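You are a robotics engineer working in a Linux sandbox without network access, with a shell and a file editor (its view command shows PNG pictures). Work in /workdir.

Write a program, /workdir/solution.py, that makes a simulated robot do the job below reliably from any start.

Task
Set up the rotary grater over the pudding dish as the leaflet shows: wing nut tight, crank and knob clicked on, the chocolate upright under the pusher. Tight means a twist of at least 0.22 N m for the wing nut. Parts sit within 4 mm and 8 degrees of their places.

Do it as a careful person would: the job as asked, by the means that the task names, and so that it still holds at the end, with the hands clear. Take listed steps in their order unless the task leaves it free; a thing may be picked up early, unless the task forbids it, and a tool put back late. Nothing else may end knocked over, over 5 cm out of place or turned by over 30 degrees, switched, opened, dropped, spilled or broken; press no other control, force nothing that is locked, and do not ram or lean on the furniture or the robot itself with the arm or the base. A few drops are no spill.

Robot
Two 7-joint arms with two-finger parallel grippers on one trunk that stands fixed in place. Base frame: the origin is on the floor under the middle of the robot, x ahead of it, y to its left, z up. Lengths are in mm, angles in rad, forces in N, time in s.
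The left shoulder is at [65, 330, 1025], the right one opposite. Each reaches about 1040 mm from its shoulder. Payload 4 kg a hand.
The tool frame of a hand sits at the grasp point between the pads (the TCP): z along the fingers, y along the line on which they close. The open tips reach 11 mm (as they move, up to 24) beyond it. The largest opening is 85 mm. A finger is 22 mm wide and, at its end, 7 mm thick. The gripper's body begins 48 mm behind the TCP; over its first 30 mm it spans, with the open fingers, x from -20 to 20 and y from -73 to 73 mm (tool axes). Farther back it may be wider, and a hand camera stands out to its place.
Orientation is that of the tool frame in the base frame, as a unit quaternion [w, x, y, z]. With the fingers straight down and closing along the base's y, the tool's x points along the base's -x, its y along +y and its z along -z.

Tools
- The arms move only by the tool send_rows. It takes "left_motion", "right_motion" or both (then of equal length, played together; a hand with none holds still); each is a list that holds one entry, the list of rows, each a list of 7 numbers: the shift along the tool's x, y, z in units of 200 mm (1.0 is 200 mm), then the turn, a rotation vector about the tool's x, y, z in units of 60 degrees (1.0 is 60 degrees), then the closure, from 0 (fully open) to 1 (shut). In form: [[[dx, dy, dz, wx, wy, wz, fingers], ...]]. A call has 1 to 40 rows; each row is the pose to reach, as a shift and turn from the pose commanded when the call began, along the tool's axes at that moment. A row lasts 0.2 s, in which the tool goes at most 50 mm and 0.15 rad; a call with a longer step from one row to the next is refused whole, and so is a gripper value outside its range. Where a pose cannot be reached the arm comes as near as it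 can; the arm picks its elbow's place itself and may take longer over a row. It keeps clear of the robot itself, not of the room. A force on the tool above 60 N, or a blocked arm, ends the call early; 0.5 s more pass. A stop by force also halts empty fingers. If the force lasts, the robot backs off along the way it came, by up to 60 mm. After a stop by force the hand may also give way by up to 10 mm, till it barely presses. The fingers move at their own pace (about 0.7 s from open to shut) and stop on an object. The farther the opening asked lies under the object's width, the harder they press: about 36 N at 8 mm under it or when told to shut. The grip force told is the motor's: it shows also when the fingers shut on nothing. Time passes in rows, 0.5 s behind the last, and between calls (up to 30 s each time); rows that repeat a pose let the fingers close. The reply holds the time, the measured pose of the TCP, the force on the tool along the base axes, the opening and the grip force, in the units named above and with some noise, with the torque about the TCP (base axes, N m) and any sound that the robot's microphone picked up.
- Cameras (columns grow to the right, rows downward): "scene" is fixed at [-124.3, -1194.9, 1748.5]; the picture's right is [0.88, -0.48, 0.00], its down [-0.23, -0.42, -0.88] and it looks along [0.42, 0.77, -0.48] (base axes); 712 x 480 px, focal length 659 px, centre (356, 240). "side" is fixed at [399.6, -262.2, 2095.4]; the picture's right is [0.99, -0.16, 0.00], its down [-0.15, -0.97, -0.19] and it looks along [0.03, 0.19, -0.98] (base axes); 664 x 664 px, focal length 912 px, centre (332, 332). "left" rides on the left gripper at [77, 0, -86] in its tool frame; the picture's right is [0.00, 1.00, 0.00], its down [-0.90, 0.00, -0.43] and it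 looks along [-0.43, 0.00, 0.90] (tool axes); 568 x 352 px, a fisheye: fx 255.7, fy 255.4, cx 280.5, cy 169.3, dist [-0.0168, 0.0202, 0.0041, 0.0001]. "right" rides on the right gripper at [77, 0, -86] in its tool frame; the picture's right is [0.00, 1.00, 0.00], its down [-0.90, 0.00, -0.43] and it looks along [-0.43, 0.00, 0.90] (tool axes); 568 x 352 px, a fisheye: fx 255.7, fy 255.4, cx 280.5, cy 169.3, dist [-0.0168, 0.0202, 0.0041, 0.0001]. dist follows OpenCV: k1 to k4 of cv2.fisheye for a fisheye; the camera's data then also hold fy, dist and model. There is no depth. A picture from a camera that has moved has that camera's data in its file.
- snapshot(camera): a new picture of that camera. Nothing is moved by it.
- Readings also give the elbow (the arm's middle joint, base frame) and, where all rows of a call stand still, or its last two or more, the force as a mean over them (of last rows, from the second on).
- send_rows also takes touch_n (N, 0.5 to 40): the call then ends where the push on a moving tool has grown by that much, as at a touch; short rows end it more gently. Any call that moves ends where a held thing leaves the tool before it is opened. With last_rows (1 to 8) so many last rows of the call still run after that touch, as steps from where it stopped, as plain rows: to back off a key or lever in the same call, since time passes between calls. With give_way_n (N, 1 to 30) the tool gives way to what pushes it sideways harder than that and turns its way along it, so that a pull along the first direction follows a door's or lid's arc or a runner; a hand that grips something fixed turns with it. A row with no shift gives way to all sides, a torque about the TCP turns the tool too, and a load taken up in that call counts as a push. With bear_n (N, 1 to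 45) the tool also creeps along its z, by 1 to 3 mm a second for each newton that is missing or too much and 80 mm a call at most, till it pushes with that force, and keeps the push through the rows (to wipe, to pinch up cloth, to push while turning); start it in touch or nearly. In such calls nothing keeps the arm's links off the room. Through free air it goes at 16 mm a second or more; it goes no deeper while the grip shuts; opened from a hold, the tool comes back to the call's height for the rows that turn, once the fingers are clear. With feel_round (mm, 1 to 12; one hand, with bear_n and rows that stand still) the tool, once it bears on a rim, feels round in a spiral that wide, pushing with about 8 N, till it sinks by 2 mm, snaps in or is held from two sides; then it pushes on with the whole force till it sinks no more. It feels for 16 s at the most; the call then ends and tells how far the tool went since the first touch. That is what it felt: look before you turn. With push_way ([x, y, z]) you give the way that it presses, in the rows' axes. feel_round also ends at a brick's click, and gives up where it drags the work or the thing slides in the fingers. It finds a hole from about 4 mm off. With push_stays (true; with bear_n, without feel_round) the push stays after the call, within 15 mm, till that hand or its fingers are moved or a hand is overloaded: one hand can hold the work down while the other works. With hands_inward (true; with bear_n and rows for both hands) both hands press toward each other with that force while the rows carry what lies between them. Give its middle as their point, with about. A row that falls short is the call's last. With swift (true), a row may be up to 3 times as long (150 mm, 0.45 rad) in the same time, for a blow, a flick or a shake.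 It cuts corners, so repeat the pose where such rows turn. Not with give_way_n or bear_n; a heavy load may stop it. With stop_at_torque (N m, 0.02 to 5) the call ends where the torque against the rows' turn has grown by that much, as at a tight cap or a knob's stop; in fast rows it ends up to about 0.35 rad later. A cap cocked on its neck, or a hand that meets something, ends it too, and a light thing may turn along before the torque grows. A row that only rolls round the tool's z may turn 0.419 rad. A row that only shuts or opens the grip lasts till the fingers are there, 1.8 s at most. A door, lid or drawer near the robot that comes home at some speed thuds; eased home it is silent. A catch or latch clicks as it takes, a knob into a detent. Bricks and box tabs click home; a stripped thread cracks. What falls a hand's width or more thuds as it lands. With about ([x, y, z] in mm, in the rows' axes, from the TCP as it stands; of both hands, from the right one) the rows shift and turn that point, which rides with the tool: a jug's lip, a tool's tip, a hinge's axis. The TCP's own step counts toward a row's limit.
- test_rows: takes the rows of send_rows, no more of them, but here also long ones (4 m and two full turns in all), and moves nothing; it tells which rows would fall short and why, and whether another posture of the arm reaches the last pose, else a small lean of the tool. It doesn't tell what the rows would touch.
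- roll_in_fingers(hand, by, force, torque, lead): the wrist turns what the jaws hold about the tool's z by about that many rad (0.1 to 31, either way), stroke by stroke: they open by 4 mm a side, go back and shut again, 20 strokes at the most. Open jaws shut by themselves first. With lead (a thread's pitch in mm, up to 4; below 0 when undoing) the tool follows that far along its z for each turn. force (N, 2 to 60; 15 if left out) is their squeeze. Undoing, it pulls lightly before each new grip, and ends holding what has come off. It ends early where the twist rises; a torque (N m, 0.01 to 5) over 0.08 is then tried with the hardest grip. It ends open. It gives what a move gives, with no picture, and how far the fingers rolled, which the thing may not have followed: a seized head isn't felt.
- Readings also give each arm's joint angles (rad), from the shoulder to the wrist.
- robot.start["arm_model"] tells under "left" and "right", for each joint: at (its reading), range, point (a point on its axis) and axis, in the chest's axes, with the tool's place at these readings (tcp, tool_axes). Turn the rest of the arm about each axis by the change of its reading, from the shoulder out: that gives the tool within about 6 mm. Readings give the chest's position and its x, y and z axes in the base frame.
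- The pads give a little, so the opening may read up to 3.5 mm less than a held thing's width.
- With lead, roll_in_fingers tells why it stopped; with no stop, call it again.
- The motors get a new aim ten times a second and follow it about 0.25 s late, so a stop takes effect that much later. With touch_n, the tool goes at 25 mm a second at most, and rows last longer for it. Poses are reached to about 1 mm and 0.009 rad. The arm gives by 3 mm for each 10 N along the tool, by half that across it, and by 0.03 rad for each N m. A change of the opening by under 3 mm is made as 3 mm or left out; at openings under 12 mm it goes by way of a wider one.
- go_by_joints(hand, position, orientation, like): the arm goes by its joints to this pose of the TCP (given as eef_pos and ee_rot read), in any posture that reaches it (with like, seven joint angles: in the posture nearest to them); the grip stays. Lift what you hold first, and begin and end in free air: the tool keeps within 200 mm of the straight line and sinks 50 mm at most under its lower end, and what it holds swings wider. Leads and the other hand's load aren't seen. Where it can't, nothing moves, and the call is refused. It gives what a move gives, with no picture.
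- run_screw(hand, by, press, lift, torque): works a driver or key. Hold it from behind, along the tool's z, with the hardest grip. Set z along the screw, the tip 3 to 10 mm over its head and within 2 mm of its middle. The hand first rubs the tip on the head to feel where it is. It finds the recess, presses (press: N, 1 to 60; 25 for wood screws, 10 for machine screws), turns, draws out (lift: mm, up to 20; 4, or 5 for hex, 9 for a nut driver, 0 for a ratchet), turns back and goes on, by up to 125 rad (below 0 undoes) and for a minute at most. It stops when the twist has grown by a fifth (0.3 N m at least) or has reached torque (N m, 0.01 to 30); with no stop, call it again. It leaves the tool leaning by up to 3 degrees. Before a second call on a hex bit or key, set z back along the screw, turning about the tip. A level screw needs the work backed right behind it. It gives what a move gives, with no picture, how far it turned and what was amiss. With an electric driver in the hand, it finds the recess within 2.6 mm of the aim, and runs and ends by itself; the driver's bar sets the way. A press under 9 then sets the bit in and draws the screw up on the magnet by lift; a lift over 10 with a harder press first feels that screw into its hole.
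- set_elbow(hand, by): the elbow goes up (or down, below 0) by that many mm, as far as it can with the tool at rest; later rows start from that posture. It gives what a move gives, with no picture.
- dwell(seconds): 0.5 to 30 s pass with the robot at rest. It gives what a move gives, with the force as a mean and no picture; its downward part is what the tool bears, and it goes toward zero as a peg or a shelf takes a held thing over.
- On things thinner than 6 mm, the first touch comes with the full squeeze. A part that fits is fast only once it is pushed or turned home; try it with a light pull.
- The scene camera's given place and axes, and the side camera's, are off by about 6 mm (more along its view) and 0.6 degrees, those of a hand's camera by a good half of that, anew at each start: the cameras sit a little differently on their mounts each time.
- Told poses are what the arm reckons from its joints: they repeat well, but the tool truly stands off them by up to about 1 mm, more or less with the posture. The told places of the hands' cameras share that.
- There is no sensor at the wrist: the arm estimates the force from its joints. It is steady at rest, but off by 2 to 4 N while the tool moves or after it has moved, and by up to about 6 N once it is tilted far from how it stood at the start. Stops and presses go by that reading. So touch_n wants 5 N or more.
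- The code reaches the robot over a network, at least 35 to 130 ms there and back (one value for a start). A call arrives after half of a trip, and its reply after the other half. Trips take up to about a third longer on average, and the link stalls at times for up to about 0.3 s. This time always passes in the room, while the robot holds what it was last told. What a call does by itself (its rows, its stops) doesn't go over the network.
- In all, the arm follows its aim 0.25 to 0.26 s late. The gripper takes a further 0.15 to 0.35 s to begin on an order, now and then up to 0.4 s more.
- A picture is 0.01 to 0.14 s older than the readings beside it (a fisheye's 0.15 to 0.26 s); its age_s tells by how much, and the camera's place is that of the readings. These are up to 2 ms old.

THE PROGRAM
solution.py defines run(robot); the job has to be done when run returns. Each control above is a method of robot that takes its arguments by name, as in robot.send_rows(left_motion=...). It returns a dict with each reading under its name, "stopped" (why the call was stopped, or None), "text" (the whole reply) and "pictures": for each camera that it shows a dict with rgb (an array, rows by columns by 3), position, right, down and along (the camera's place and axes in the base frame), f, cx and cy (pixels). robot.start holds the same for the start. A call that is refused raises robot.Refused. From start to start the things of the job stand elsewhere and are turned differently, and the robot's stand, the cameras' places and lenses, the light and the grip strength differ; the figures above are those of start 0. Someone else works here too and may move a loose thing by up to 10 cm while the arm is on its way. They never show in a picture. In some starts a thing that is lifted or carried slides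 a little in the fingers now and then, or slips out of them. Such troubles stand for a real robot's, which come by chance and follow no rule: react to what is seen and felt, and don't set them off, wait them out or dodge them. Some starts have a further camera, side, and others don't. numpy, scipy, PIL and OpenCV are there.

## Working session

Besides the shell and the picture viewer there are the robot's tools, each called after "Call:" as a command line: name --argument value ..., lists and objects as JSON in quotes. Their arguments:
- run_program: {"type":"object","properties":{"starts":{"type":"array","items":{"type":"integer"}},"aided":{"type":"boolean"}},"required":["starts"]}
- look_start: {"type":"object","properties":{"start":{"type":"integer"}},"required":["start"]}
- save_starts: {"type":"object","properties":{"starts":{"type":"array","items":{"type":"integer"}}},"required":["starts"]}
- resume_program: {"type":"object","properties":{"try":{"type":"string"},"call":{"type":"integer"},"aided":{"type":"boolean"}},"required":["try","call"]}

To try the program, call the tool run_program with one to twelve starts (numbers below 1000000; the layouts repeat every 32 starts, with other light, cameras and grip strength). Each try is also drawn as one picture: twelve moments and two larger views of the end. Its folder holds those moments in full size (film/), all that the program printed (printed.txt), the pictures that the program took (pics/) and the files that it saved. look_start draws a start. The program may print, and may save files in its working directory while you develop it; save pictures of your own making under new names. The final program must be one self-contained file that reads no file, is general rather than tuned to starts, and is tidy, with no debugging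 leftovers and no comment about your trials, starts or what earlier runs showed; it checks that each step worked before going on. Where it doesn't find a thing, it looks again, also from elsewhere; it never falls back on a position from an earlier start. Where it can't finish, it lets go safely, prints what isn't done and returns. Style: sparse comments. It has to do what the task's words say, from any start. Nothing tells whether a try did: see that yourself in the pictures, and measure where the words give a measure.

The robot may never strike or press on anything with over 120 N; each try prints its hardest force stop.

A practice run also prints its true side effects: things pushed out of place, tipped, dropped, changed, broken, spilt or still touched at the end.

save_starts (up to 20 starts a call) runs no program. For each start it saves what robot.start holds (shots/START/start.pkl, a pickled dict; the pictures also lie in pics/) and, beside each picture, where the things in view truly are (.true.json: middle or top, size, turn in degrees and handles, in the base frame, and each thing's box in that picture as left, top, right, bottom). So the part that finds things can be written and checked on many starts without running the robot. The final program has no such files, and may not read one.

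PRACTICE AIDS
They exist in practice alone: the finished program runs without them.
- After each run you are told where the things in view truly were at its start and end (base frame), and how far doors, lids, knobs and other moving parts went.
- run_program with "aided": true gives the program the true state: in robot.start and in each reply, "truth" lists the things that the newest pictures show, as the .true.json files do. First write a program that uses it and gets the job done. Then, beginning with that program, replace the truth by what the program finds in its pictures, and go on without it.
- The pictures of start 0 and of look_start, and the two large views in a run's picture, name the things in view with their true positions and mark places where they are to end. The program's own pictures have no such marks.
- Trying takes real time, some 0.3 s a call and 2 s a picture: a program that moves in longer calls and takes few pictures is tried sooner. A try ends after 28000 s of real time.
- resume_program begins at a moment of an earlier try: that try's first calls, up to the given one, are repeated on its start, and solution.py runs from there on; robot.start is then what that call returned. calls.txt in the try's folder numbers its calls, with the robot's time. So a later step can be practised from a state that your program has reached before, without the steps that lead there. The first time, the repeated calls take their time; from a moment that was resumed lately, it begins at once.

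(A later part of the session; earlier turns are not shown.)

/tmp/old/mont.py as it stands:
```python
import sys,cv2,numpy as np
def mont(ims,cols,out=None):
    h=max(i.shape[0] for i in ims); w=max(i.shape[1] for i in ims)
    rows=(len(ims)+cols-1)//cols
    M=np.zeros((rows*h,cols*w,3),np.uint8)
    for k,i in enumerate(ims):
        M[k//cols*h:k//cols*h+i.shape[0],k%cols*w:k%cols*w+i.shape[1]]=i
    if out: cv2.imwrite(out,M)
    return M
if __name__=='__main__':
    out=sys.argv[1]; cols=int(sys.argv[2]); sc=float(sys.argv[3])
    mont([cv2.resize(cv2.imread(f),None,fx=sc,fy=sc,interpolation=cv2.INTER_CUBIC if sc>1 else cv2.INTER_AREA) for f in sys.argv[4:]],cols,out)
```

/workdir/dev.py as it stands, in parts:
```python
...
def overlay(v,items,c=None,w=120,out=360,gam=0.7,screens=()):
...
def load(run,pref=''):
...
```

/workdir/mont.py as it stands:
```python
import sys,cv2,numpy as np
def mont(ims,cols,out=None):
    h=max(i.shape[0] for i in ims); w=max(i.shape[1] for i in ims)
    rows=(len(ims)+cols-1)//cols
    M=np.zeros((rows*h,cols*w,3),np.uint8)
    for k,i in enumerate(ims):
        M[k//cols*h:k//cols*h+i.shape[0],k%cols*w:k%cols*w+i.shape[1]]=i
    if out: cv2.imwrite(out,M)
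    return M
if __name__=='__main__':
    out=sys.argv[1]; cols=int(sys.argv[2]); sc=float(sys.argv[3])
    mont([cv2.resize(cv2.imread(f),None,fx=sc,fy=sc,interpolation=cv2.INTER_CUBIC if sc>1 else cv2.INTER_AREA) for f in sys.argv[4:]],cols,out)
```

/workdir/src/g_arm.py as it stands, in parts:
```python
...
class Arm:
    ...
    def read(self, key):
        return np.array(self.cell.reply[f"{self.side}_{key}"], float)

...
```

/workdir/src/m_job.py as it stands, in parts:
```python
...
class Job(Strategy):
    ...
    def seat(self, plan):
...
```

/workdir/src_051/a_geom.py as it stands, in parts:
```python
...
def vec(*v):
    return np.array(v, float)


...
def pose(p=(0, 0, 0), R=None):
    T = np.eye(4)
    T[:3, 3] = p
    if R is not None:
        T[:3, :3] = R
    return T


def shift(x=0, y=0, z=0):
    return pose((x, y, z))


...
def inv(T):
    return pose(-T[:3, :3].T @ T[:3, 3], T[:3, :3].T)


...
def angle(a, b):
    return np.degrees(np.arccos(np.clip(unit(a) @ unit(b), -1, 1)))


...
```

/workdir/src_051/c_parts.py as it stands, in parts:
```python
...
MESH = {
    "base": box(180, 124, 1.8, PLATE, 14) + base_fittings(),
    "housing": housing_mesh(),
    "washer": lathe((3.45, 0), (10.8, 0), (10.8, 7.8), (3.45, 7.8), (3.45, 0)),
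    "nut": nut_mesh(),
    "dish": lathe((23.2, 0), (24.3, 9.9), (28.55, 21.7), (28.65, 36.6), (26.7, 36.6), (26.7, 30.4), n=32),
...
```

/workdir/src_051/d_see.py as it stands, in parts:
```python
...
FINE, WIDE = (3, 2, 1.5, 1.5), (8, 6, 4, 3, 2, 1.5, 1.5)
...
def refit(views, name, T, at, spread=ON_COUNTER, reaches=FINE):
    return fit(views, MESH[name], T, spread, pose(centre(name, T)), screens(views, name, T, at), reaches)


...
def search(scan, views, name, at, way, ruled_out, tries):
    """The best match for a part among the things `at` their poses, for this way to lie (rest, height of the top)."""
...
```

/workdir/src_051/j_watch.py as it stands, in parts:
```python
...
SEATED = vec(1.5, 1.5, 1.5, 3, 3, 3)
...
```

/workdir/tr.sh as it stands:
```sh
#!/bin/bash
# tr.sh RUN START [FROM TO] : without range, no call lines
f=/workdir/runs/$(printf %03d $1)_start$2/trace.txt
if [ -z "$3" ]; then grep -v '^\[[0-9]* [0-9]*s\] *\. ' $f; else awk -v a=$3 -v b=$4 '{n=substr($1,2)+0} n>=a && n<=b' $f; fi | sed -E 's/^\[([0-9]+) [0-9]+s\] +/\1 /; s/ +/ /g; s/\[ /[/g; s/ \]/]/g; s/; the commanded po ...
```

```bash
cd /workdir && cat src/l_next.py src/k_handle.py && cat exp_drum.py
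```

```text
# ---------------------------------------------------------------- deciding what to move next

EASY = 40


class Strategy(Handler):
    def __init__(self, robot):
        super().__init__(robot)
        self.detours, self.shut, self.laid = Counter(), {}, set()

    def foreseen(self, name, at):
        """The things as they will stand when it is this part's turn."""
        return at | {part: seat_of(part, at, self.loose) for part in earlier(name) if part in self.loose}

    def seat_plan(self, name, at=None):
        """The plan that mounts the part now or, with the things `at` other poses, when its turn has come."""
        things = self.at if at is None else self.foreseen(name, at)
        planner = Planner(self, name, things, self.holder(name) if at is None else None, earlier(name))
        backed = (lambda plan: self.backing_pose(self.other(plan.arm), things, plan)) if name in CLICKED else None
        return planner.best(seat_goals(name, things, self.loose), backed, 120 if at is None else 40)

    def seat_cost(self, name, at):
        plan = self.seat_plan(name, at)
        return plan.cost if plan else np.inf

    def backing_pose(self, arm, at, plan=None):
        """Tool pose and posture in which the arm backs the drum, while the plan's hand pushes."""
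        points = cloud({k: T for k, T in at.items() if k not in (plan and plan.name, "drum")})
        space = self.space(arm, points, hand_balls(36), alone=True)
        if plan:
            C, r = arm_balls(plan.arm.chain, np.array(plan.postures[-2:]), hand_balls(plan.width))
            space.balls = np.r_[space.balls, np.c_[C[0], r], np.c_[C[1], r]]
        best = np.inf, None
        for cost, T in sorted(backing(at["drum"]), key=lambda option: option[0]):
            before = moved(T, 10 * at["drum"][:3, 2])
            if cost < best[0] and min(hand_clearance(A, 36, points) for A in [T] + upward(before)) > 6:
                Q, effort = space.thread([space.postures(A, 14) for A in (moved(before, 60 * EZ), T)], arm.q)
                if cost + effort < best[0]:
                    best = cost + effort, (T, Q[0])
        return best[1]

    def aside(self, name, keep_clear=()):
        """A plan that lays the part out of the way, if possible so that it is easy to mount from there."""
        return self.lay_anew(name, lambda at: min(self.seat_cost(name, at), 70), keep_clear)

    def shut_in(self, name):
        """Will the parts mounted before it leave hardly a way to take this one?"""
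        def ways(at):
            planner = Planner(self, name, at)
            grips = (T for cost, _, T, _ in planner.grips() if cost < 30)
            return len(list(islice((T for T in grips if any(len(planner.stage(arm, T)[0]) for arm in self.arms)), 12)))

        if name not in self.shut or apart(name, self.shut[name][0], self.at[name])[0] > 5:
            then = ways({k: T for k, T in self.foreseen(name, self.at).items() if k not in later(name)})
            self.shut[name] = self.at[name], then < 5 and ways({k: self.at[k] for k in (name, "base")}) > 2 * then + 1
        return self.shut[name][1]

    def make_way(self, name):
        """A plan that moves a loose thing which hinders the mounting of this part."""
        others = {k: self.at[k] for k in self.loose - {name}}
        ideal = self.seat_plan(name, {k: T for k, T in self.at.items() if k not in others})
        blockers = in_the_way(ideal, others) if ideal and ideal.cost < EASY else []
        return next(filter(None, (self.aside(k, swept(ideal)) for k in blockers)), None)

    def clear_round(self, name):
        """A plan that moves the nearest loose thing away from this part or its seat."""
        spots = np.array([centre(name, self.at[name]), centre(name, seat_of(name, self.at, self.loose))])
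        far = {k: np.linalg.norm((spots - centre(k, self.at[k]))[:, :2], axis=1).min() - RADIUS[k] for k in self.loose - {name}}
        clear = np.concatenate([disc(spot, RADIUS[name] + 60) for spot in spots])
        return next(filter(None, (self.aside(k, clear) for k in sorted(far, key=far.get) if far[k] < RADIUS[name] + 55)), None)

    def next_move(self, name):
        """A plan, and whether it mounts the part or only makes way for that or for a later part."""
        holding = self.holder(name)
        for part in [] if holding else later(name):
            plan = self.detours[part] < 2 and self.shut_in(part) and self.aside(part, disc(self.at["base"][:3, 3], 125))
            if plan:
                self.detours[part] += 1
                return plan, False
        direct = self.seat_plan(name)
        if direct and (self.detours[name] > 2 or direct.cost < EASY * (2 if holding or name in self.laid else 1)):
            return direct, True
        self.detours[name] += 1
        if self.detours[name] > 8:
            raise Lost(f"there is no way to bring the {name} to its place")
        plan = (not holding and self.make_way(name)) or self.lay_anew(name, lambda at: self.seat_cost(name, at))
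        if direct and (not plan or plan.name == name and plan.cost > direct.cost + 5):
            return direct, True
        plan = plan or (self.aside(name) if holding else self.clear_round(name) or self.aside(name))
        if not plan:
            self.stuck(name)
        self.laid.add(plan.name)
        return plan, False

    def set_aside(self, name, keep_clear=()):
        plan = self.aside(name, keep_clear)
        self.set_down(plan) if plan else self.stuck(name)

    def stuck(self, name):
        """With no way on, leave the part where it is and look at it anew."""
        if self.holder(name):
            self.lower(self.holder(name))
        self.missing.add(name)
        raise Trouble(f"there is no way to move the {name} as it seems to lie")


# ---------------------------------------------------------------- taking, carrying and setting down

HOVER = 55


class Handler(Watch):
    def holder(self, name):
        return next((arm for arm in self.arms if arm.holds == name), None)

    def take(self, plan):
        arm, name = plan.arm, plan.name
        self.park(self.other(arm))
        arm.open_to(plan.width + PLAY * (2 if self.aloft(name) else 1))  # up in the neck it may lean any way
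        self.travel(arm, plan.poses[0], plan.postures[1])
        arm.go(moved(plan.pick, HOVER * EZ))
        view, before = arm.look(), self.at[name]
        if not self.aloft(name):
            self.locate(view, name)
        self.watch(view)
        if self.missing:
            raise Trouble(f"the {' and the '.join(sorted(self.missing))} can't be seen where expected")
        alike = spins(360) if len(SPINS[name]) > 4 else SPINS[name]
        pick = min((self.at[name] @ S @ inv(before) @ plan.pick for S in alike), key=lambda T: gap(T, plan.pick)[1])
        far, turned = gap(pick, plan.pick)
        if far > 7 or turned > 12:
            raise Trouble(f"the {name} lies otherwise than thought")
        self.missing.add(name)
        arm.go(moved(pick, 35 * EZ), touch_n=12)
        arm.go(pick, step=4, touch_n=10)
        arm.open_to(0)
        if not -4.5 < arm.opening - plan.width < 3:
            raise Trouble(f"the fingers have missed the {name}")
        self.missing.discard(name)
        arm.holds, arm.held, arm.width = name, inv(arm.T) @ pick @ plan.held, arm.opening
        arm.go(moved(arm.T, 25 * EZ), step=8)

    def fetch(self, plan):
        """Bring the part before its goal."""
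        arm = self.busy = plan.arm
        if not arm.holds:
            self.take(plan)
        self.park(self.other(arm))
        for T, q in zip(plan.poses, plan.postures[1:]):
            arm.hop(q, T)

    def let_go(self, arm):
        arm.holds, width = None, arm.opening
        for wider in (3.5, PLAY - 2):
            arm.open_to(min(85, width + wider))
        self.withdraw(arm)

    def lower(self, arm):
        """Straight down until the held part stands, and leave it there."""
        name = arm.holds
        height = apply(self.at[name], CLOUD[name])[:, 2].min() - COUNTER
        if not arm.slide(-max(height - 8, 0) * EZ, step=5, touch_n=8)["stopped"]:
            arm.slide(-(min(height, 8) + 4) * EZ, step=1.5, touch_n=6)
        self.let_go(arm)

    def set_down(self, plan):
        arm, name = plan.arm, plan.name
        turned_over = name != "knob" and abs(plan.goal.pose[2, 2] - self.at[name][2, 2]) > 0.4
        self.fetch(plan)
        self.locate_in_hand(arm.look(), arm)
        T = moved(plan.goal.pose @ inv(arm.held), plan.goal.out)
        if any(Planner(self, name, self.at).places(arm.held, plan.width, [plan.goal])):
            arm.go(T, step=8, touch_n=12)
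        self.lower(arm)
        self.at[name] = resting(name, self.at[name])
        self.examine(name) if turned_over else self.locate(arm.look(), name)

    def free_spots(self, name, keep_clear):
        """Places on the counter, well apart, where the part can stand; the roomiest and handiest first."""
        P = plane(np.arange(0, 260, 15), np.arange(30, 480, 15), 0).reshape(-1, 3) + self.on_counter(0, 0)
        taken = np.r_[cloud({k: T for k, T in self.at.items() if k != name}), np.reshape(keep_clear, (-1, 3))]
        room = cKDTree(taken[:, :2]).query(P[:, :2])[0] - min(RADIUS[name], 65)
        far = np.max([np.linalg.norm((P - arm.chain.shoulder)[:, :2], axis=1) for arm in self.arms], 0)
        worth = np.minimum(room, 40) - 0.03 * np.linalg.norm(P - centre(name, self.at[name]), axis=1) - 0.15 * np.maximum(far - 600, 0)
        spots = []
        for k in np.argsort(-worth):
            if room[k] > 6 and all(np.linalg.norm(P[k] - spot) > 70 for spot in spots):
                spots.append(P[k])
        return spots[:5]

    def lay_anew(self, name, suits, keep_clear=()):
        """A plan that lays the part elsewhere so that it suits what comes next; `suits` gives the cost of that."""
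        planner, seat, options = Planner(self, name, self.at, self.holder(name)), seat_of(name, self.at, self.loose), []
        others = cKDTree(cloud({k: T for k, T in self.at.items() if k != name}))
        for k, rest in list(enumerate(rests(name)))[name == "drum":1 if name == "dish" else None]:
            unusual = 0 if k == 0 and name != "knob" else 60 + centre(name, rest)[2]
            if k and name in ("housing", "crank", "nut") and angle(rest[2, :3], self.at[name][2, :3]) < 10:
                unusual = 20
            for rank, spot in enumerate(self.free_spots(name, keep_clear)):
                for S in spins(8)[:max(1, 8 // len(SPINS[name])) if abs(rest[2, 2]) > 0.99 else 8]:
                    T = pose(spot) @ S @ rest
                    P = apply(T, CLOUD[name][::4])
                    if self.over_counter(P).all() and others.query(P, distance_upper_bound=6)[0].min() > 5:
                        options.append((unusual + 22 * rank + apart(name, T, seat)[1] / 2, T))
        best, weighed = None, 0
        for _, T in sorted(options, key=lambda option: option[0])[:80]:
            plan = planner.best([Goal(T @ A, 25 * EZ, 0) for A in ALIKE[name]], effort=20)
            if plan and (best is None or plan.cost + 10 < best.cost):
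                plan, weighed = plan._replace(cost=plan.cost + suits(self.at | {name: T})), weighed + 1
                if plan.cost < (best.cost if best else np.inf):
                    best = plan
            if best and best.cost < 50 + 4 * weighed:
                break
        return best

_done = set(); _rng = np.random.default_rng(int(time.time() * 1000) % 100000)
_aim1, _insert1 = Job.aim, Job.insert
def _aim(self, plan, own):
    r = _aim1(self, plan, own)
    if plan.name not in _done:
        _done.add(plan.name)
        if _rng.random() < 0.5 or plan.name == 'dish':
            _TROUBLES[0] -= 1; raise Trouble('forced ' + plan.name)
    return r
def _insert(self, arm, seat, aside):
    if arm.holds == 'drum' and 'short' not in _done:
        _done.add('short'); short = _rng.choice([7, 18, 30, 42]); _TROUBLES[0] -= 1
        arm.move(moved(seat @ inv(arm.held), short * seat[:3, 2]), step=2, touch_n=7)
        self.missing.add('drum'); arm.holds = None; arm.open_to(arm.opening + 8)
        raise Trouble(f'drum left {short} short')
    return _insert1(self, arm, seat, aside)
Job.aim, Job.insert = _aim, _insert
_push1 = Job.push_drum_home
def _push(self, views):
    seat = self.at['drum']
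    ms = [refit(views, 'drum', seat @ shift(z=s), self.at, SEATED) for s in range(0, 52, 3)]
    log('SHORTS', [(round((inv(seat) @ m.pose)[2, 3]), round(float(m.share), 2)) for m in ms], _err(self, 'drum'))
    return _push1(self, views)
Job.push_drum_home = _push
```

```bash
cd /workdir && for s in 95 97 3 100 20 30; do echo "=== $s"; ./tr.sh 54 $s | grep -n -E "SHORTS|sits drum|push_drum|fell_into" | head -12 | cut -c1-420; done
```

```text
=== 95
144:361 SHORTS [(-1, 0.24), (3, 0.25), (6, 0.24), (9, 0.26), (13, 0.27), (15, 0.24), (18, 0.31), (22, 0.3), (24, 0.26), (27, 0.27), (30, 0.24), (33, 0.27), (37, 0.27), (40, 0.24), (42, 0.19), (4
145:361 sits drum M(0.43,87.0) moved [-2.3 -0.6 -0.4] 2.7deg err [15.7 -76.3 42.5] tilt 102 yaw 55.0
=== 97
156:402 SHORTS [(0, 0.39), (3, 0.24), (6, 0.26), (9, 0.3), (12, 0.35), (15, 0.37), (18, 0.4), (21, 0.36), (24, 0.36), (27, 0.35), (30, 0.25), (33, 0.25), (36, 0.25), (39, 0.3), (42, 0.2), (45, 0
157:402 sits drum M(0.51,71.0) moved [2.9 0.8 -0.5] 4.3deg err [-4.2 -58.6 18.5] tilt 50 yaw -65.0
=== 3
156:388 SHORTS [(0, 0.25), (3, 0.3), (6, 0.28), (9, 0.33), (12, 0.33), (15, 0.24), (18, 0.27), (21, 0.39), (24, 0.37), (27, 0.3), (30, 0.21), (33, 0.28), (36, 0.26), (39, 0.25), (42, 0.22), (45,
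157:388 sits drum M(0.36,74.0) moved [-2.3 -1.3 -0.5] 5.0deg err [-5.8 -54.7 16.5] tilt 47 yaw -70.0
205:481 SHORTS [(0, 0.31), (3, 0.25), (6, 0.28), (9, 0.27), (12, 0.22), (15, 0.3), (18, 0.3), (21, 0.34), (25, 0.42), (27, 0.39), (30, 0.33), (33, 0.35), (36, 0.34), (39, 0.27), (42, 0.28), (45,
207:498 sits drum M(0.45,71.0) moved [-0.3 1. -0.5] 2.7deg err [-5.8 -51.7 15.5] tilt 40 yaw -69.0
=== 100
133:311 SHORTS [(0, 0.22), (2, 0.23), (6, 0.17), (10, 0.22), (13, 0.19), (15, 0.24), (18, 0.24), (21, 0.15), (24, 0.12), (27, 0.14), (30, 0.14), (33, 0.18), (36, 0.19), (39, 0.18), (42, 0.2), (4
134:311 sits drum M(0.26,71.0) moved [-2.5 0.4 -0.1] 1.2deg err [-29.9 -160.1 78.5] tilt 112 yaw 115.0
=== 20
133:323 SHORTS [(0, 0.42), (3, 0.48), (7, 0.27), (9, 0.28), (12, 0.22), (16, 0.17), (18, 0.17), (21, 0.29), (23, 0.35), (27, 0.23), (30, 0.23), (33, 0.22), (36, 0.25), (39, 0.28), (42, 0.28), (4
138:338 SHORTS [(1, 0.43), (4, 0.48), (5, 0.45), (9, 0.24), (12, 0.21), (15, 0.18), (17, 0.13), (22, 0.32), (23, 0.32), (28, 0.15), (30, 0.16), (33, 0.15), (36, 0.15), (39, 0.22), (41, 0.21), (4
143:351 SHORTS [(0, 0.36), (4, 0.4), (5, 0.4), (9, 0.19), (12, 0.36), (15, 0.35), (18, 0.41), (22, 0.45), (23, 0.29), (27, 0.12), (30, 0.15), (33, 0.18), (36, 0.17), (39, 0.23), (41, 0.18), (45,
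145:370 sits drum M(0.90,67.0) moved [-2.3 -0.8 -0.8] 2.1deg err [1.1 2.6 0.5] tilt 90 yaw 0.0
=== 30
140:315 SHORTS [(0, 0.37), (3, 0.41), (7, 0.87), (7, 0.88), (12, 0.33), (15, 0.32), (18, 0.28), (21, 0.25), (25, 0.29), (26, 0.22), (30, 0.21), (33, 0.22), (36, 0.21), (39, 0.21), (42, 0.23), (4
142:334 sits drum M(0.88,71.0) moved [-1.6 0.2 -0.5] 0.7deg err [2.4 -0.5 0.5] tilt 90 yaw 179.0
```

```bash
cd /workdir && cat > v/sits_stat.py <<'E'
import glob,re,collections
import numpy as np
D=collections.defaultdict(list)
for f in sorted(glob.glob('runs/0[3-5]*/trace.txt')):
    for l in open(f):
        m=re.search(r'sits (\w+) M\(([\d.]+),([\d.]+)\).*err \[\s*(\S+)\s+(\S+)\s+(\S+)\s*\]',l)
        if m:
            try: e=np.linalg.norm([float(x) for x in m.groups()[3:]])
            except: continue
            D[m[1],e<6].append((float(m[2]),f.split('/')[1]))
for k in sorted(D):
    s=np.array([x[0] for x in D[k]])
    print(k,len(s),np.round(np.percentile(s,[0,5,10,25,50,75,100]),2), sorted(D[k])[:3] if k[1] else sorted(D[k])[-3:])
E
./py v/sits_stat.py; ./tr.sh 54 20 315 375 | cut -c1-170 | head -70
```

```text
('chocolate', np.False_) 5 [0.   0.   0.   0.   0.   0.   0.88] [(0.0, '040_start5'), (0.0, '040_start5'), (0.88, '032_start26')]
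('chocolate', np.True_) 135 [0.   0.75 0.79 0.82 0.85 0.87 0.93] [(0.0, '042_start5'), (0.0, '050_start11'), (0.63, '049_start6')]
('crank', np.True_) 173 [0.66 0.74 0.76 0.8  0.83 0.86 0.91] [(0.66, '036_start37'), (0.67, '032_start11'), (0.69, '032_start9')]
('dish', np.True_) 179 [0.6  0.7  0.71 0.74 0.78 0.82 0.94] [(0.6, '035_start18'), (0.66, '042_start12'), (0.67, '045_start18')]
('drum', np.False_) 6 [0.16 0.18 0.21 0.29 0.4  0.44 0.51] [(0.43, '054_start95'), (0.45, '054_start3'), (0.51, '054_start97')]
('drum', np.True_) 88 [0.74 0.81 0.84 0.87 0.9  0.92 0.96] [(0.74, '049_start91'), (0.78, '049_start27'), (0.8, '038_start45')]
('hopper', np.True_) 354 [0.63 0.76 0.79 0.83 0.85 0.88 0.95] [(0.63, '049_start6'), (0.66, '036_start35'), (0.66, '049_start85')]
('housing', np.False_) 1 [0.24 0.24 0.24 0.24 0.24 0.24 0.24] [(0.24, '045_start2')]
('housing', np.True_) 107 [0.75 0.79 0.81 0.83 0.86 0.89 0.96] [(0.75, '032_start12'), (0.75, '040_start12'), (0.78, '037_start24')]
('knob', np.True_) 173 [0.78 0.82 0.84 0.85 0.87 0.9  0.94] [(0.78, '038_start49'), (0.79, '037_start52'), (0.8, '045_start1')]
('nut', np.False_) 5 [0.24 0.26 0.28 0.34 0.41 0.43 0.76] [(0.41, '037_start30'), (0.43, '037_start30'), (0.76, '040_start12')]
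('nut', np.True_) 100 [0.56 0.65 0.69 0.73 0.78 0.82 0.88] [(0.56, '040_start5'), (0.59, '032_start23'), (0.62, '036_start24')]
('pusher', np.True_) 172 [0.66 0.73 0.75 0.79 0.82 0.84 0.89] [(0.66, '032_start6'), (0.69, '035_start15'), (0.7, '049_start85')]
('washer', np.True_) 106 [0.78 0.8  0.81 0.85 0.86 0.89 0.92] [(0.78, '035_start14'), (0.79, '032_start11'), (0.79, '040_start9')]
315 . send l [551.9 136.9 1052.2] F [-0.3 1.7 -0.8] Mz -0.1 op 60.8 {'touch_n': 15} 
316 . send l [542.9 137.3 1086.3] F [1.5 0.2 -2.5] Mz -0.06 op 60.8 {'touch_n': 15} 
316 step
317 . send l [542.9 137.3 1086.2] F [1.5 0.1 -2.5] Mz -0.06 op 84.8 
318 . go_b l [618.7 -37.1 1176.3] F [0.4 0.2 -1.3] Mz 0.02 op 84.8 
319 . go_b l [637.2 -8.9 1220.] F [-0.7 -2. -0.5] Mz 0.24 op 84.8 
320 . go_b l [525.4 83.6 1063.7] F [1.6 -0.1 1.2] Mz -0.11 op 84.8 
321 . go_b l [513.7 88.8 1051.2] F [-0.2 -0.5 1.8] Mz 0.02 op 84.8 
323 SHORTS [(0, 0.42), (3, 0.48), (7, 0.27), (9, 0.28), (12, 0.22), (16, 0.17), (18, 0.17), (21, 0.29), (23, 0.35), (27, 0.23), (30, 0.23), (33, 0.22), (36, 0.25), (39, 0
323 back_drum left
324 . send l [514.1 89.1 1051.7] F [-0.5 -0.9 0.9] Mz 0.24 op 36.4 
325 . go_b l [514.4 89.2 1063.5] F [-0.2 -1. -0.7] Mz -0.11 op 36.4 
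326 . go_b l [515.7 89.8 1068.7] F [-0.7 -1. -0.9] Mz 0.0 op 36.4 
327 . go_b l [517.9 94.2 1082.2] F [0.7 0.4 -1.8] Mz -0.11 op 36.4 
328 . go_b l [522.4 100.5 1085.3] F [-0.8 -0.2 -1.1] Mz 0.07 op 36.4 
329 . go_b l [549.4 139.2 1086.7] F [-0.8 -2.1 1.2] Mz -0.04 op 36.4 
330 . go_b l [563.3 148.7 1078.2] F [0.4 0.5 -1.2] Mz -0.1 op 36.4 
331 . send l [562.5 149.1 1044.3] F [-1.2 1.7 4.6] Mz -0.12 op 33.3 {'touch_n': 12} stopped in row 7 : TOUCH
331 !! back_drum Trouble("stopped in row 7 : TOUCH
331 recover
332 . send l [562.7 173.5 1067.] F [-0.2 -0.9 -2.1] Mz -0.22 op 36.4 {'touch_n': 15} 
332 step
333 . send l [562.7 173.4 1066.7] F [-0.3 -1. -2.2] Mz -0.24 op 85.1 
334 . go_b l [560.7 188. 1068.] F [2.1 0.6 -0.9] Mz -0.23 op 85.1 
335 . go_b l [530.2 79.8 1075.4] F [-0.4 -0.3 1.8] Mz -0.11 op 85.1 
336 . go_b l [514.4 89.3 1051.4] F [1.3 -1.6 0.8] Mz -0.01 op 85.1 
338 SHORTS [(1, 0.43), (4, 0.48), (5, 0.45), (9, 0.24), (12, 0.21), (15, 0.18), (17, 0.13), (22, 0.32), (23, 0.32), (28, 0.15), (30, 0.16), (33, 0.15), (36, 0.15), (39, 0
338 back_drum left
339 . send l [514.3 89.3 1051.6] F [1.2 -1.7 0.7] Mz -0.05 op 36.1 
340 . go_b l [503.5 105.2 1081.9] F [-0.4 -2.1 -0.9] Mz 0.17 op 36.1 
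341 . go_b l [537.3 150. 1080.8] F [0.4 -1.2 0.] Mz -0.14 op 36.1 
342 . go_b l [563.2 149.3 1078.4] F [-0.8 -1.1 -0.3] Mz -0.03 op 36.1 
343 . send l [562.7 149.4 1042.8] F [-0.7 0.9 3.1] Mz -0.25 op 36.4 {'touch_n': 12} stopped in row 7 : TOUCH
343 !! back_drum Trouble("stopped in row 7 : TOUCH
343 recover
344 . send l [562.9 173.8 1067.1] F [0.2 -0.4 -1.4] Mz -0.11 op 36.4 {'touch_n': 15} 
344 step
345 . send l [562.9 173.7 1066.9] F [0.1 -0.3 -1.4] Mz -0.12 op 85.1 
346 . go_b l [559.9 196.3 1056.4] F [1. -1.6 -0.4] Mz -0.07 op 85.1 
347 . go_b l [566.2 156.6 1074.8] F [1.5 0.4 0.] Mz -0.19 op 85.1 
348 . go_b l [529.1 79.2 1078.5] F [0.7 -1.3 -0.4] Mz 0.06 op 85.1 
349 . go_b l [513.8 89.7 1051.1] F [1.4 -0.9 0.8] Mz -0.03 op 85.1 
351 SHORTS [(0, 0.36), (4, 0.4), (5, 0.4), (9, 0.19), (12, 0.36), (15, 0.35), (18, 0.41), (22, 0.45), (23, 0.29), (27, 0.12), (30, 0.15), (33, 0.18), (36, 0.17), (39, 0.2
351 back_drum left
352 . send l [514.2 89.4 1051.4] F [1.1 -0.7 0.8] Mz -0.04 op 36.4 
353 . go_b l [433.9 -68.1 1041.5] F [1.4 -0.5 0.6] Mz 0.07 op 36.4 
354 . go_b l [542.3 -16. 1127.1] F [-2.2 -1.2 0.4] Mz 0.23 op 36.4 
355 . go_b l [574.7 87.7 1100.4] F [-0.4 -1.9 1.2] Mz 0.04 op 36.4 
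356 . go_b l [574. 148.5 1086.4] F [0.3 -1.5 0.5] Mz 0.26 op 36.4 
357 . go_b l [563.3 167.2 1078.9] F [1. 0.1 0.] Mz -0.04 op 36.4 
358 . send l [562.1 167.1 1018.2] F [-1. -0.3 2.] Mz -0.14 op 36.4 {'touch_n': 12} 
359 . send l [563.7 133.1 1019.2] F [0.1 3.6 -0.3] Mz -0.19 op 36.4 {'touch_n': 8} 
360 . send l [563.7 133.1 1019.2] F [0.2 3.7 -0.6] Mz -0.17 op 36.4 
361 . send l [563.2 142.4 1018.7] F [0.7 -1.8 -0.4] Mz -0.26 op 36.4 
362 . send l [562.8 166.8 1043.2] F [-1.3 -1.8 -0.9] Mz -0.24 op 36.4 {'touch_n': 15} 
363 . send l [562.9 166.8 1042.9] F [-1.3 -1.7 -0.9] Mz -0.24 op 84.8 
364 . go_b l [568.4 158.1 1055.9] F [0.4 -0.7 -0.1] Mz -0.03 op 84.8 
365 . go_b l [549.6 87.4 1090.7] F [1.2 -0.2 -0.3] Mz -0.03 op 84.8 
366 . go_b l [533. 82.3 1077.1] F [2.8 -0.6 0.8] Mz -0.1 op 84.8 
367 . go_b l [516. 83.5 1057.8] F [1.1 -0.7 0.6] Mz -0.15 op 84.8 
368 . go_b l [514.4 89.6 1051.6] F [1.2 -1.7 1.1] Mz 0.04 op 84.8 
370 sits drum M(0.90,67.0) moved [-2.3 -0.8 -0.8] 2.1deg err [1.1 2.6 0.5] tilt 90 yaw 0.0
370 step
370 next_move crank
370 next_move -> <crank right c31 w25 lean 30/64 cam 0.7 n9 to [565.9 43.6 1007.5]> True
370 seat <crank right c31 w25 lean 30/64 cam 0.7 n9 to [565.9 43.6 1007.5]>
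370 take <crank right c31 w25 lean 30/64 cam 0.7 n9 to [565.9 43.6 1007.5]>
371 . go_b l [382.3 253. 1122.3] F [2.4 -1.2 -1.1] Mz 0.01 op 84.8 
372 . go_b l [150.1 300.7 1149.4] F [2.5 -1.1 -0.3] Mz 0.08 op 84.8 
373 . send r [150. -300.2 1149.8] F [0.1 -0.1 -1.2] Mz 0.1 op 36.7 
```

```bash
cd /workdir && grep -n "def right_colour" -A16 src/d_see.py; grep -n "def refit" -A14 src/d_see.py; grep -n "def polish" -A14 src/d_see.py; sed -n 75,150p src/j_watch.py; grep -n '"drum"' src/c_parts.py src/h_plan.py
```

```text
202:def right_colour(views, name, T, at):
203-    samples = [np.zeros((0, 2))]
204-    for view, hiding in zip(views, screens(views, name, T, at)):
205-        P = apply(T, CLOUD[name][::3])
206-        uv = view.project(P)[None]
207-        seen = view.sees(uv)
208-        for tris in hiding[1:]:
209-            seen &= ~hidden(P, tris, view.T[:3, 3])
210-        r, g, _ = view.sample(view.rgb, uv)[seen].T
211-        samples.append(np.c_[(r - g) / (r + g + 1), view.sample(view.channels, uv)[seen][:, 0]])
212-    samples = np.concatenate(samples)
213-    if not len(samples):
214-        return False
215-    low, high = np.transpose(COLOURS[name])
216-    sheen = vec(0.15, 0) * over_plate(centre(name, T), at, 5)  # the red plate tints what lies on it
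217-    colour = np.median(samples, 0)
218-    return bool(((low < colour) & (colour < high + sheen)).all())
266:def refit(views, name, T, at, spread=ON_COUNTER, reaches=FINE):
267-    return fit(views, MESH[name], T, spread, pose(centre(name, T)), screens(views, name, T, at), reaches)
268-
269-
270-def polish(views, name, match, at, spread=ON_COUNTER):
271-    """The best of several fits that begin round the match."""
272-    middle, steps = pose(centre(name, match.pose)), np.diag([2.5, 2.5, 0, 0, 0, 6])
273-    for d, sign in product([steps[0], steps[1], steps[5]] + [2.3 * steps[5]] * (name == "nut"), (1, -1)):
274-        if match.share < 0.85:
275-            match = max(match, refit(views, name, middle @ nudge(sign * d) @ inv(middle) @ match.pose, at, spread), key=share)
276-    return match
277-
278-
279-def search(scan, views, name, at, way, ruled_out, tries):
280-    """The best match for a part among the things `at` their poses, for this way to lie (rest, height of the top)."""
270:def polish(views, name, match, at, spread=ON_COUNTER):
271-    """The best of several fits that begin round the match."""
272-    middle, steps = pose(centre(name, match.pose)), np.diag([2.5, 2.5, 0, 0, 0, 6])
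273-    for d, sign in product([steps[0], steps[1], steps[5]] + [2.3 * steps[5]] * (name == "nut"), (1, -1)):
274-        if match.share < 0.85:
275-            match = max(match, refit(views, name, middle @ nudge(sign * d) @ inv(middle) @ match.pose, at, spread), key=share)
276-    return match
277-
278-
279-def search(scan, views, name, at, way, ruled_out, tries):
280-    """The best match for a part among the things `at` their poses, for this way to lie (rest, height of the top)."""
281-    tried, matches = list(ruled_out), [Match(None, 0, 0)]
282-    for score, T in sorted(scan.guesses(name, *way), key=lambda guess: -guess[0]):
283-        if len(matches) > tries or score < 0.1:
284-            break
        for name in finds:
            if finds[name] < 0.62:
                self.check_find(name)

    def recognise(self, views, names, any_way=False):
        """Search the pictures for those of these things that are missing; gives how well each find matches."""
        names, finds = [name for name in names if name in self.missing], {}
        if not names or not views:
            return finds
        masked = {name: T for name, T in self.known().items() if name != "base" or not any_way}
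        scan = Scan(views, self.corner + (-60, -46), self.corner + (316, 540), masked)
        for name in names:
            ways = [(k, 0) for k in range(len(rests(name)) if any_way or name == "knob" else 1)]
            ways += [(k, PLATE) for k, _ in ways if any_way and name != "base"]
            match = max((search(scan, views, name, self.known(), way, self.ruled_out[name], 6) for way in ways), key=share)
            if match.share > 0.5:
                self.put(name, self.right_way_round(views, match.pose) if name == "base" else match.pose)
                finds[name] = match.share
                if name == "drum" and "rest" not in self.at:
                    self.note_rest()
        return finds

    def right_way_round(self, views, T):
        """The base's plate looks the same from both ends; what stands on it tells them apart."""
        mounted = [MESH[name].at(inv(self.at["base"]) @ A) for name, A in self.assembly().items() if name != "base"]
        fittings, hiding = sum(mounted, base_fittings()), screens(views, "base", T, self.known())
        T = max((T @ S for S in spins(2)), key=lambda A: fit(views, fittings, A, ON_COUNTER / 5, None, hiding, FINE).share)
        return refit(views, "base", T, self.known()).pose

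    def check_find(self, name):
        views = self.look_closely(centre(name, self.at[name]))
        if views and not self.locate(views[0], name):
            self.ruled_out[name].append(self.at[name])

    def examine(self, name):
        """See from three sides whether a part is where it was found, and how it lies."""
        self.missing.add(name)
        spot = centre(name, self.at[name])
        views = [view for side in THREE_SIDES for view in self.look_closely(spot, *side)]
        match = how_it_lies(views, name, spot, self.known()) if views else Match(self.at[name], 1, 0)
        if match.share < 0.5 or room_gap(self.walls, centre(name, match.pose)) < 0:
            return self.ruled_out[name].append(self.at[name])
        self.put(name, match.pose)
        if name == "drum":
            self.note_rest()

    def find_missing(self):
        """Look for the missing things round where they were, then all over the counter."""
        spots = [centre(name, self.at[name])[:2] - self.corner for name in self.missing & set(self.at)]
        near = [(*np.clip(p + (0, 45 * np.sign(yaw)), 0, (260, 480)), yaw) for p in spots for yaw in (-70, 0, 70)]
        arm = self.left if near and self.parked(self.right) else self.right
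        rounds = [(arm, near), (self.other(arm), near), (self.right, SURVEY), (self.left, [(x, y, -yaw) for x, y, yaw in SURVEY])]
        views = []
        for arm, stops in rounds:
            if self.missing and stops:
                views = self.survey(arm, stops) + views[:6]
                for _ in range(2):
                    for name in self.recognise(views, LARGE + SMALL, any_way=True):
                        self.check_find(name) if name == "base" else self.examine(name)
        self.ruled_out.clear()

    def locate(self, view, name):
        """Take a loose part's pose anew from a close picture; false if it isn't there."""
        T = self.at[name]
        match = polish([view], name, refit([view], name, T, self.at, reaches=WIDE), self.at)
        if name in NEAR_ALIKE and (name != "knob" or abs(T[2, 2]) < 0.5):
            rival = resting(name, match.pose @ NEAR_ALIKE[name], top_under(name, T))
            match = max(match, polish([view], name, refit([view], name, rival, self.at), self.at), key=share)
        if match.share < (0.5 if right_colour([view], name, match.pose, self.at) else 0.75):
            self.missing.add(name)
            return False
        self.put(name, match.pose)
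        return True

    def locate_assembly(self, view, focus):
        """Take the pose of the base and all on it anew, going most by what is near the focus."""
src/c_parts.py:48:    "drum": lathe((4.55, 0), (4.55, 22.8), (20, 22.8), (22.7, 25.6), (22.7, 78.3), (26.2, 78.3), (26.2, 96), (18.7, 96), (18.7, 50), n=32),
src/c_parts.py:93:    found = [(EX, 29)] if name == "drum" else [(-EZ, CENTRE[name][2])]
src/h_plan.py:20:    "drum": [(across(0, 90), 52.4, 11, 0)],
src/h_plan.py:37:    "drum": Seat("housing", AXLE @ shift(z=49.5) @ DOWN, 88, 4),
```

```bash
cd /workdir && cat dev.py | head -60; grep -n "SEATED\|^WIDE\|^FINE\|ON_COUNTER =" src/d_see.py src/j_watch.py | head; grep -n "def how_it_lies" -A26 src/d_see.py; grep -n "^def fit" -A45 src/d_see.py; ls runs/054_start20/pics | head -100 | tr '\n' ' '
```

```text
import glob,pickle,json,sys
for f in sorted(glob.glob('/workdir/src/[a-z]_*.py')): exec(compile(open(f).read(),f,'exec'))
from mont import mont
np.set_printoptions(precision=2,suppress=True,linewidth=160)
def step6(d): return pose(d[:3],rot(np.asarray(d[3:])/57.3))
def overlay(v,items,c=None,w=120,out=360,gam=0.7,screens=()):
    if c is None: c=v.project(apply(items[0][1],(items[0][0].tris.reshape(-1,3).min(0)+items[0][0].tris.reshape(-1,3).max(0))/2))
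    sc=out/w
    M=np.array([[sc,0,out/2-sc*c[0]],[0,sc,out/2-sc*c[1]]])
    im=cv2.warpAffine(np.ascontiguousarray(v.pic['rgb'][...,::-1]),M,(out,out),flags=cv2.INTER_CUBIC)
    im=(255*(im/255.)**gam).astype(np.uint8)
    for m,T in items:
        idx,s,n,o=v.edge_points(m,T,screens,step=max(1,5/sc))
        P=m.edges[idx,0]+s*(m.edges[idx,1]-m.edges[idx,0])
        for q,oo in zip(v.project(apply(T,P))*sc+M[:,2],o):
            cv2.circle(im,(int(q[0]*16),int(q[1]*16)),10,(0,255,0) if oo else (255,255,0),-1,cv2.LINE_AA,4)
    return im
def shapefit(views,build,p0,fixed=(),iters=(6,4,3,2,2,1.5,1.5),mount=None,prior=3.,quiet=False,screens=()):
    """build(p)->(mesh,T); p dict; keys m0..m5 = mount of all views"""
    p=dict(p0); keys=[k for k in p if k not in fixed]
    def setm(p):
        if 'm0' in p:
            for v in views: v.mount=step6([p[f'm{i}'] for i in range(6)])
    for reach in iters:
        setm(p); m,T=build(p); obs=[]
        for v in views:
            idx,s,n,o=v.edge_points(m,T,screens)
            if len(idx)==0: continue
            P=m.edges[idx,0]+s*(m.edges[idx,1]-m.edges[idx,0]); uv=v.project(apply(T,P))
            d,st=v.find_edges(uv,n,reach); obs.append((v,idx,s,n,uv+d[:,None]*n,st/(st+5)))
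        def res(p):
            setm(p); m,T=build(p)
            return np.concatenate([((v.project(apply(T,m.edges[idx,0]+s*(m.edges[idx,1]-m.edges[idx,0])))-q)*n).sum(1) for v,idx,s,n,q,w in obs])
        w0=np.concatenate([o[-1] for o in obs]); r=res(p)
        J=np.stack([(res({**p,k:p[k]+0.01})-r)/0.01 for k in keys],1); dx=np.zeros(len(keys))
        off=np.array([p[k]-p0[k] for k in keys])
        for _ in range(6):
            e=r+J@dx; w=w0/(1+(e/(0.25*reach))**2)**2
            H=J.T@(J*w[:,None])+np.eye(len(keys))*10/prior**2
            dx=-np.linalg.solve(H,J.T@(w*r)+off*10/prior**2)
        for k,d in zip(keys,dx): p[k]+=d
    setm(p)
    if not quiet: print('n',len(r),'med',np.median(abs(e)).round(2),{k:round(float(v),2) for k,v in p.items()})
    return p
def load(run,pref=''):
    run=str(run); d=glob.glob(f'/workdir/runs/{int(run.split(":")[0]):03d}_start{run.split(":")[1] if ":" in run else "*"}')[0]
    if glob.glob(d+'/shots.pkl'): S=pickle.load(open(d+'/shots.pkl','rb'))
    else:
        S=[]
        with open(d+'/log.pkl','rb') as f:
            while f.peek(1): S.append(pickle.load(f))
    def mk(s):
        c=s['cam']
        return View(s['pic'],s.get('mount'),apply(s[c],hand_screen(s['op'][c=='right'])) if c in('left','right') else None)
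    return [(s,mk(s)) for s in S if s['tag'].startswith(pref)]
def start(s): return pickle.load(open(f'/workdir/shots/{s}/start.pkl','rb'))
def truth(s):
    T={}
    for f in glob.glob(f'/workdir/shots/{s}/pics/*.true.json'):
        for t in json.load(open(f))['things']: T[t['name']]=t
src/d_see.py:6:FINE, WIDE = (3, 2, 1.5, 1.5), (8, 6, 4, 3, 2, 1.5, 1.5)
src/j_watch.py:10:SEATED = vec(1.5, 1.5, 1.5, 3, 3, 3)
src/j_watch.py:228:        hopper = refit(views[:1], "hopper", self.at["hopper"], self.at, SEATED, WIDE[1:]).pose
303:def how_it_lies(views, name, spot, at):
304-    """The best match for a part near the spot, whichever way it may have fallen."""
305-    reach = RADIUS[name] + 25
306-    scan = Scan(views, spot - reach, spot + reach, {k: T for k, T in at.items() if k != "base"})
307-    ways = product(range(len(rests(name))), (0, PLATE))
308-    matches = [search(scan, views, name, at, way, [], max(5, 400 / RADIUS[name])) for way in ways]
309-    T = max(matches, key=share).pose
310-    if T is None:
311-        return matches[0]
312-    middle = pose((CLOUD[name].min(0) + CLOUD[name].max(0)) / 2)
313-    for axis, degrees in product((EX, EY, EZ), (90, 180, 270)):
314-        rival = resting(name, T @ middle @ turn(axis, degrees) @ inv(middle), top_under(name, T))
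315-        matches.append(polish(views, name, refit(views, name, rival, at, reaches=WIDE), at))
316-    best = sorted((m for m in matches if m.length > len(views) * RADIUS[name] and plausible(views, name, m.pose, at)), key=share)[-3:]
317-    starts = [A for match in best for A in [match.pose] + propped(name, match.pose, at)]
318-    leaning = [refit(views, name, A, at, TUMBLED, WIDE[1:]) for A in starts]
319-    leaning = [m for m in leaning if m.length > len(views) * RADIUS[name]]
320-    return max(best + [match._replace(share=match.share - 0.1) for match in leaning], key=share, default=Match(None, 0, 0))
19:def fit(views, mesh, T0, spread, frame=None, screens=None, reaches=WIDE, focus=np.inf):
20-    """Lay the mesh's edges on those in the pictures. `spread` says how far the pose may be off along the axes
21-    of `frame`; edges within `focus` mm of it count most. Gives the pose, the share of the edges that the
22-    pictures bear out, and the length of the outline in sight."""
23-    frame = pose(T0[:3, 3]) if frame is None else frame
24-    local, x = inv(frame) @ T0, np.zeros(6)
25-
26-    def place(x):
27-        return frame @ nudge(x) @ local
28-
29-    for reach in reaches:
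30-        T, seen = place(x), []
31-        for i, view in enumerate(views):
32-            idx, s, normal, outline = view.edge_points(mesh, T, screens[i] if screens else ())
33-            if len(idx):
34-                P = mesh.edges[idx, 0] * (1 - s) + mesh.edges[idx, 1] * s
35-                uv = view.project(apply(T, P))
36-                to_end = np.linalg.norm(view.project(apply(T, mesh.edges[idx])) - uv[:, None], axis=2).min(1)
37-                offset, strength = view.find_edges(uv, normal, reach, np.clip(to_end, 1, 5))
38-                seen.append((view, P, normal, uv + offset[:, None] * normal, strength, outline))
39-        if sum(s[5].sum() for s in seen) < 8:
40-            return Match(T0, 0, 0)
41-
42-        def residual(x):
43-            T = place(x)
44-            return np.concatenate([((view.project(apply(T, P)) - goal) * normal).sum(1) for view, P, normal, goal, *_ in seen])
45-
46-        strength, outline = (np.concatenate([s[k] for s in seen]) for k in (4, 5))
47-        r = residual(x)
48-        J = np.stack([(residual(x + 0.01 * e) - r) / 0.01 for e in np.eye(6)], 1)
49-        far = np.linalg.norm(apply(inv(frame) @ T, np.concatenate([s[1] for s in seen])), axis=1)
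50-        depth = np.concatenate([np.linalg.norm(apply(T, P) - view.T[:3, 3], axis=1) for view, P, *_ in seen])
51-        worth = np.minimum(depth / 100, 1) ** 3 / (1 + (far / focus) ** 2)
52-        trust = strength ** 2 / (strength ** 2 + 25) * np.where(outline, 1, 0.5) * worth
53-        step = np.zeros(6)
54-        for _ in range(6):
55-            w = trust / (1 + ((r + J @ step) / (0.45 * reach)) ** 2) ** 2
56-            step = -np.linalg.solve(J.T @ (J * w[:, None]) + np.diag(2 / spread ** 2), J.T @ (w * r) + 2 * x / spread ** 2)
57-        x = x + step
58-    borne_out = (np.abs(r + J @ step) < np.maximum(1, 130 / depth)) & (strength > 2.5)
59-    weights = np.where(outline, 1, 0.3) * worth
60-    return Match(place(x), weights @ borne_out / (weights.sum() + 5), outline @ worth)
61-
62-
63-def camera_mount(pictures):
64-    """How a hand's camera truly sits, from pictures of its open fingers; None if they don't show well."""
000_left.json 000_left.png 000_right.json 000_right.png 000_scene.json 000_scene.png 000_side.json 000_side.png 009_left.json 009_left.png 012_left.json 012_left.png 016_left.json 016_left.png 029_right.json 029_right.png 032_right.json 032_right.png 036_right.json 036_right.png 040_right.json 040_right.png 043_right.json 043_right.png 049_right.json 049_right.png 059_left.json 059_left.png 073_left.json 073_left.png 081_left.json 081_left.png 091_right.json 091_right.png 102_right.json 102_right.png 111_right.json 111_right.png 122_right.json 122_right.png 134_right.json 134_right.png 144_right.json 144_right.png 152_right.json 152_right.png 160_right.json 160_right.png 308_left.json 308_left.png 323_left.json 323_left.png 330_left.json 330_left.png 337_left.json 337_left.png 344_left.json 344_left.png 355_left.json 355_left.png 367_left.json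 367_left.png 383_left.json 383_left.png 396_left.json 396_left.png 416_left.json 416_left.png 425_right.json 425_right.png 447_right.json 447_right.png 464_right.json 464_right.png 476_right.json 476_right.png 496_right.json 496_right.png 514_right.json 514_right.png 525_left.json 525_left.png 537_left.json 537_left.png 544_left.json 544_left.png 550_left.json 550_left.png 564_left.json 564_left.png 569_left.json 569_left.png 576_left.json 576_left.png 580_left.json 580_left.png 583_left.json 583_left.png 586_left.json 586_left.png 
```

```bash
cd /workdir && cat > v/d1.py <<'E'
exec(open('/workdir/dev.py').read())
ims=[]
for run in ('54:20','54:30','54:95','54:97','54:3','54:100'):
    S=load(run)
    for s,v in S:
        if 'fell_into' in s['tag']:
            at=s['state']['at'] if 'at' in s['state'] else s['state']
            print(run,s['tag'],list(s.keys()),list(s['state'].keys()) if isinstance(s['state'],dict) else '')
            ims.append(overlay(v,[(MESH['drum'],at['drum'])],w=300,out=400))
            break
cv2.imwrite('v/o.png',np.vstack([np.hstack(ims[:3]),np.hstack(ims[3:6])]))
E
./py v/d1.py
```

```text
Traceback (most recent call last):
  File "/workdir/v/d1.py", line 11, in <module>
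    cv2.imwrite('v/o.png',np.vstack([np.hstack(ims[:3]),np.hstack(ims[3:6])]))
                                     ~~~~~~~~~^^^^^^^^^
ValueError: need at least one array to concatenate
```

```bash
cd /workdir && cat > v/d1.py <<'E'
exec(open('/workdir/dev.py').read())
S=load('54:20')
print([(i,s['tag']) for i,(s,v) in enumerate(S)][18:34]); s=S[25][0]; print(s.keys()); print(type(s['state']), s['state'].keys() if hasattr(s['state'],'keys') else len(s['state']))
E
./py v/d1.py; grep -n "log.pkl" -B12 -A6 dev_tail.py | head -60
```

```text
[(18, 'aim_nut@127'), (19, 'tighten_@134'), (20, 'take_dish@267'), (21, 'aim_dish@281'), (22, 'aim_dish@288'), (23, 'aim_dish@295'), (24, 'take_drum@301'), (25, 'aim_drum@312'), (26, 'aim_drum@323'), (27, 'aim_drum@338'), (28, 'aim_drum@351'), (29, 'aim_drum@370'), (30, 'take_crank@378'), (31, 'aim_crank@399'), (32, 'aim_crank@416'), (33, 'take_knob@427')]
dict_keys(['tag', 'cam', 'pic', 'truth', 'left', 'right', 'op', 'mount', 'state'])
<class 'dict'> dict_keys(['at', 'loose', 'missing', 'corner', 'tight', 'screwed', 'moves', 'arms', 'n'])
17-    def __getattr__(s, name):
18-        def f(**kw):
19-            if time.time() - _T0 > CAP or _TROUBLES[0] > 6: raise _Cap()
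20-            try: r = getattr(s.r, name)(**kw)
21-            except s.Refused as e:
22-                log('REFUSED', name, str(e)[:300]); raise
23-            _N[0] += 1
24-            if name in ('send_rows', 'go_by_joints') and _JOB:
25-                with open('q.pkl', 'ab') as o: pickle.dump((_N[0], _TAG[0], name, kw, {a.side: (a.q, a.T, np.array(r[a.side + '_joint angles']), read_pose(r, a.side), np.array(r[a.side + '_elbow'])) for a in _JOB[0].arms}), o)
26-            if name == 'snapshot':
27-                j = _JOB[0]; cam = kw['camera']
28-                rec = dict(tag=f'{_TAG[0]}@{_N[0]}', cam=cam, pic=r['pictures'][cam], truth=r.get('truth'), left=j.left.T, right=j.right.T, op=(j.left.opening, j.right.opening), mount=getattr(getattr(j, cam, None), 'mount', None), state=_state(j))
29:                with open('log.pkl', 'ab') as o: pickle.dump(rec, o)
30-                s.truth = {NAMES[t['name']]: t for t in r.get('truth') or [] if t['name'] in NAMES}
31-            else:
32-                ex = [l for l in r['text'].split('\n') if l.strip() and not l.startswith(('left_','right_','chest','clock','truth','left joints','right joints','stops so far','hardest press'))]
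33-                side = kw.get('hand') or ('left' if 'left_motion' in kw else 'right' if 'right_motion' in kw else None)
34-                opts = {k: v for k, v in kw.items() if k in ('touch_n', 'feel_round', 'stop_at_torque')}
35-                for sd in ([side] if side and not ('left_motion' in kw and 'right_motion' in kw) else ['left','right'] if side else []):
```

```bash
cd /workdir && cat > v/d1.py <<'E'
exec(open('/workdir/dev.py').read())
ims=[]
for run,n in (('54:20',323),('54:30',315),('54:95',361),('54:97',402),('54:3',388),('54:100',311)):
    for s,v in load(run):
        if s['tag'].endswith('@%d'%n):
            at=s['state']['at']; seat=at['drum']
            ims.append(overlay(v,[(MESH['drum'],seat)],w=300,out=400))
            for nm,sp in (('seated',SEATED),('sag',vec(3,3,3,5,5,5))):
                for re_ in (FINE,WIDE[1:]):
                    ms=[refit([v],'drum',seat@shift(z=k),at,sp,re_) for k in range(0,52,4)]
                    m=max(ms,key=share); print(run,nm,len(re_),round(m.share,2),(inv(seat)@m.pose)[:3,3], round(angle(m.pose[:3,2],seat[:3,2]),1))
cv2.imwrite('v/o.png',np.vstack([np.hstack(ims[:3]),np.hstack(ims[3:6])]))
E
./py v/d1.py
```

```text
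54:20 seated 4 0.49 [ 0.32 -0.72  3.59] 1.5
54:20 seated 6 0.72 [ 2.72 -0.58 20.6 ] 3.8
54:20 sag 4 0.48 [ 1.59 -1.14  3.13] 2.5
54:20 sag 6 0.73 [ 1.19 -0.52 21.06] 3.1
54:30 seated 4 0.88 [-1.63 -1.61  7.25] 1.1
54:30 seated 6 0.9 [-1.58 -1.51  7.25] 1.1
54:30 sag 4 0.89 [-1.71 -1.93  7.21] 1.2
54:30 sag 6 0.89 [-1.69 -1.93  7.21] 1.2
54:95 seated 4 0.29 [ 0.52  0.02 16.41] 0.5
54:95 seated 6 0.35 [-1.71  0.93 -0.75] 1.8
54:95 sag 4 0.31 [-0.55  0.47 32.4 ] 0.8
54:95 sag 6 0.34 [-1.96  0.39 -0.39] 1.9
54:97 seated 4 0.39 [ 0.58 -1.06  0.35] 1.4
54:97 seated 6 0.41 [ 0.47 -1.01  0.41] 1.2
54:97 sag 4 0.38 [ 0.56  2.13 19.15] 2.5
54:97 sag 6 0.45 [ 0.39  2.31 23.75] 2.9
54:3 seated 4 0.37 [-0.56 -0.77 24.21] 0.2
54:3 seated 6 0.37 [-0.11 -1.12 20.27] 0.5
54:3 sag 4 0.36 [-0.03 -1.67 20.27] 0.9
54:3 sag 6 0.38 [ 0.01 -4.73 20.27] 3.9
54:100 seated 4 0.26 [ 0.49  1.2  19.78] 1.6
54:100 seated 6 0.26 [-3.9   0.15  2.32] 3.1
54:100 sag 4 0.24 [ 0.6   1.56 15.81] 1.9
54:100 sag 6 0.3 [-4.99  0.42  2.56] 4.2
```

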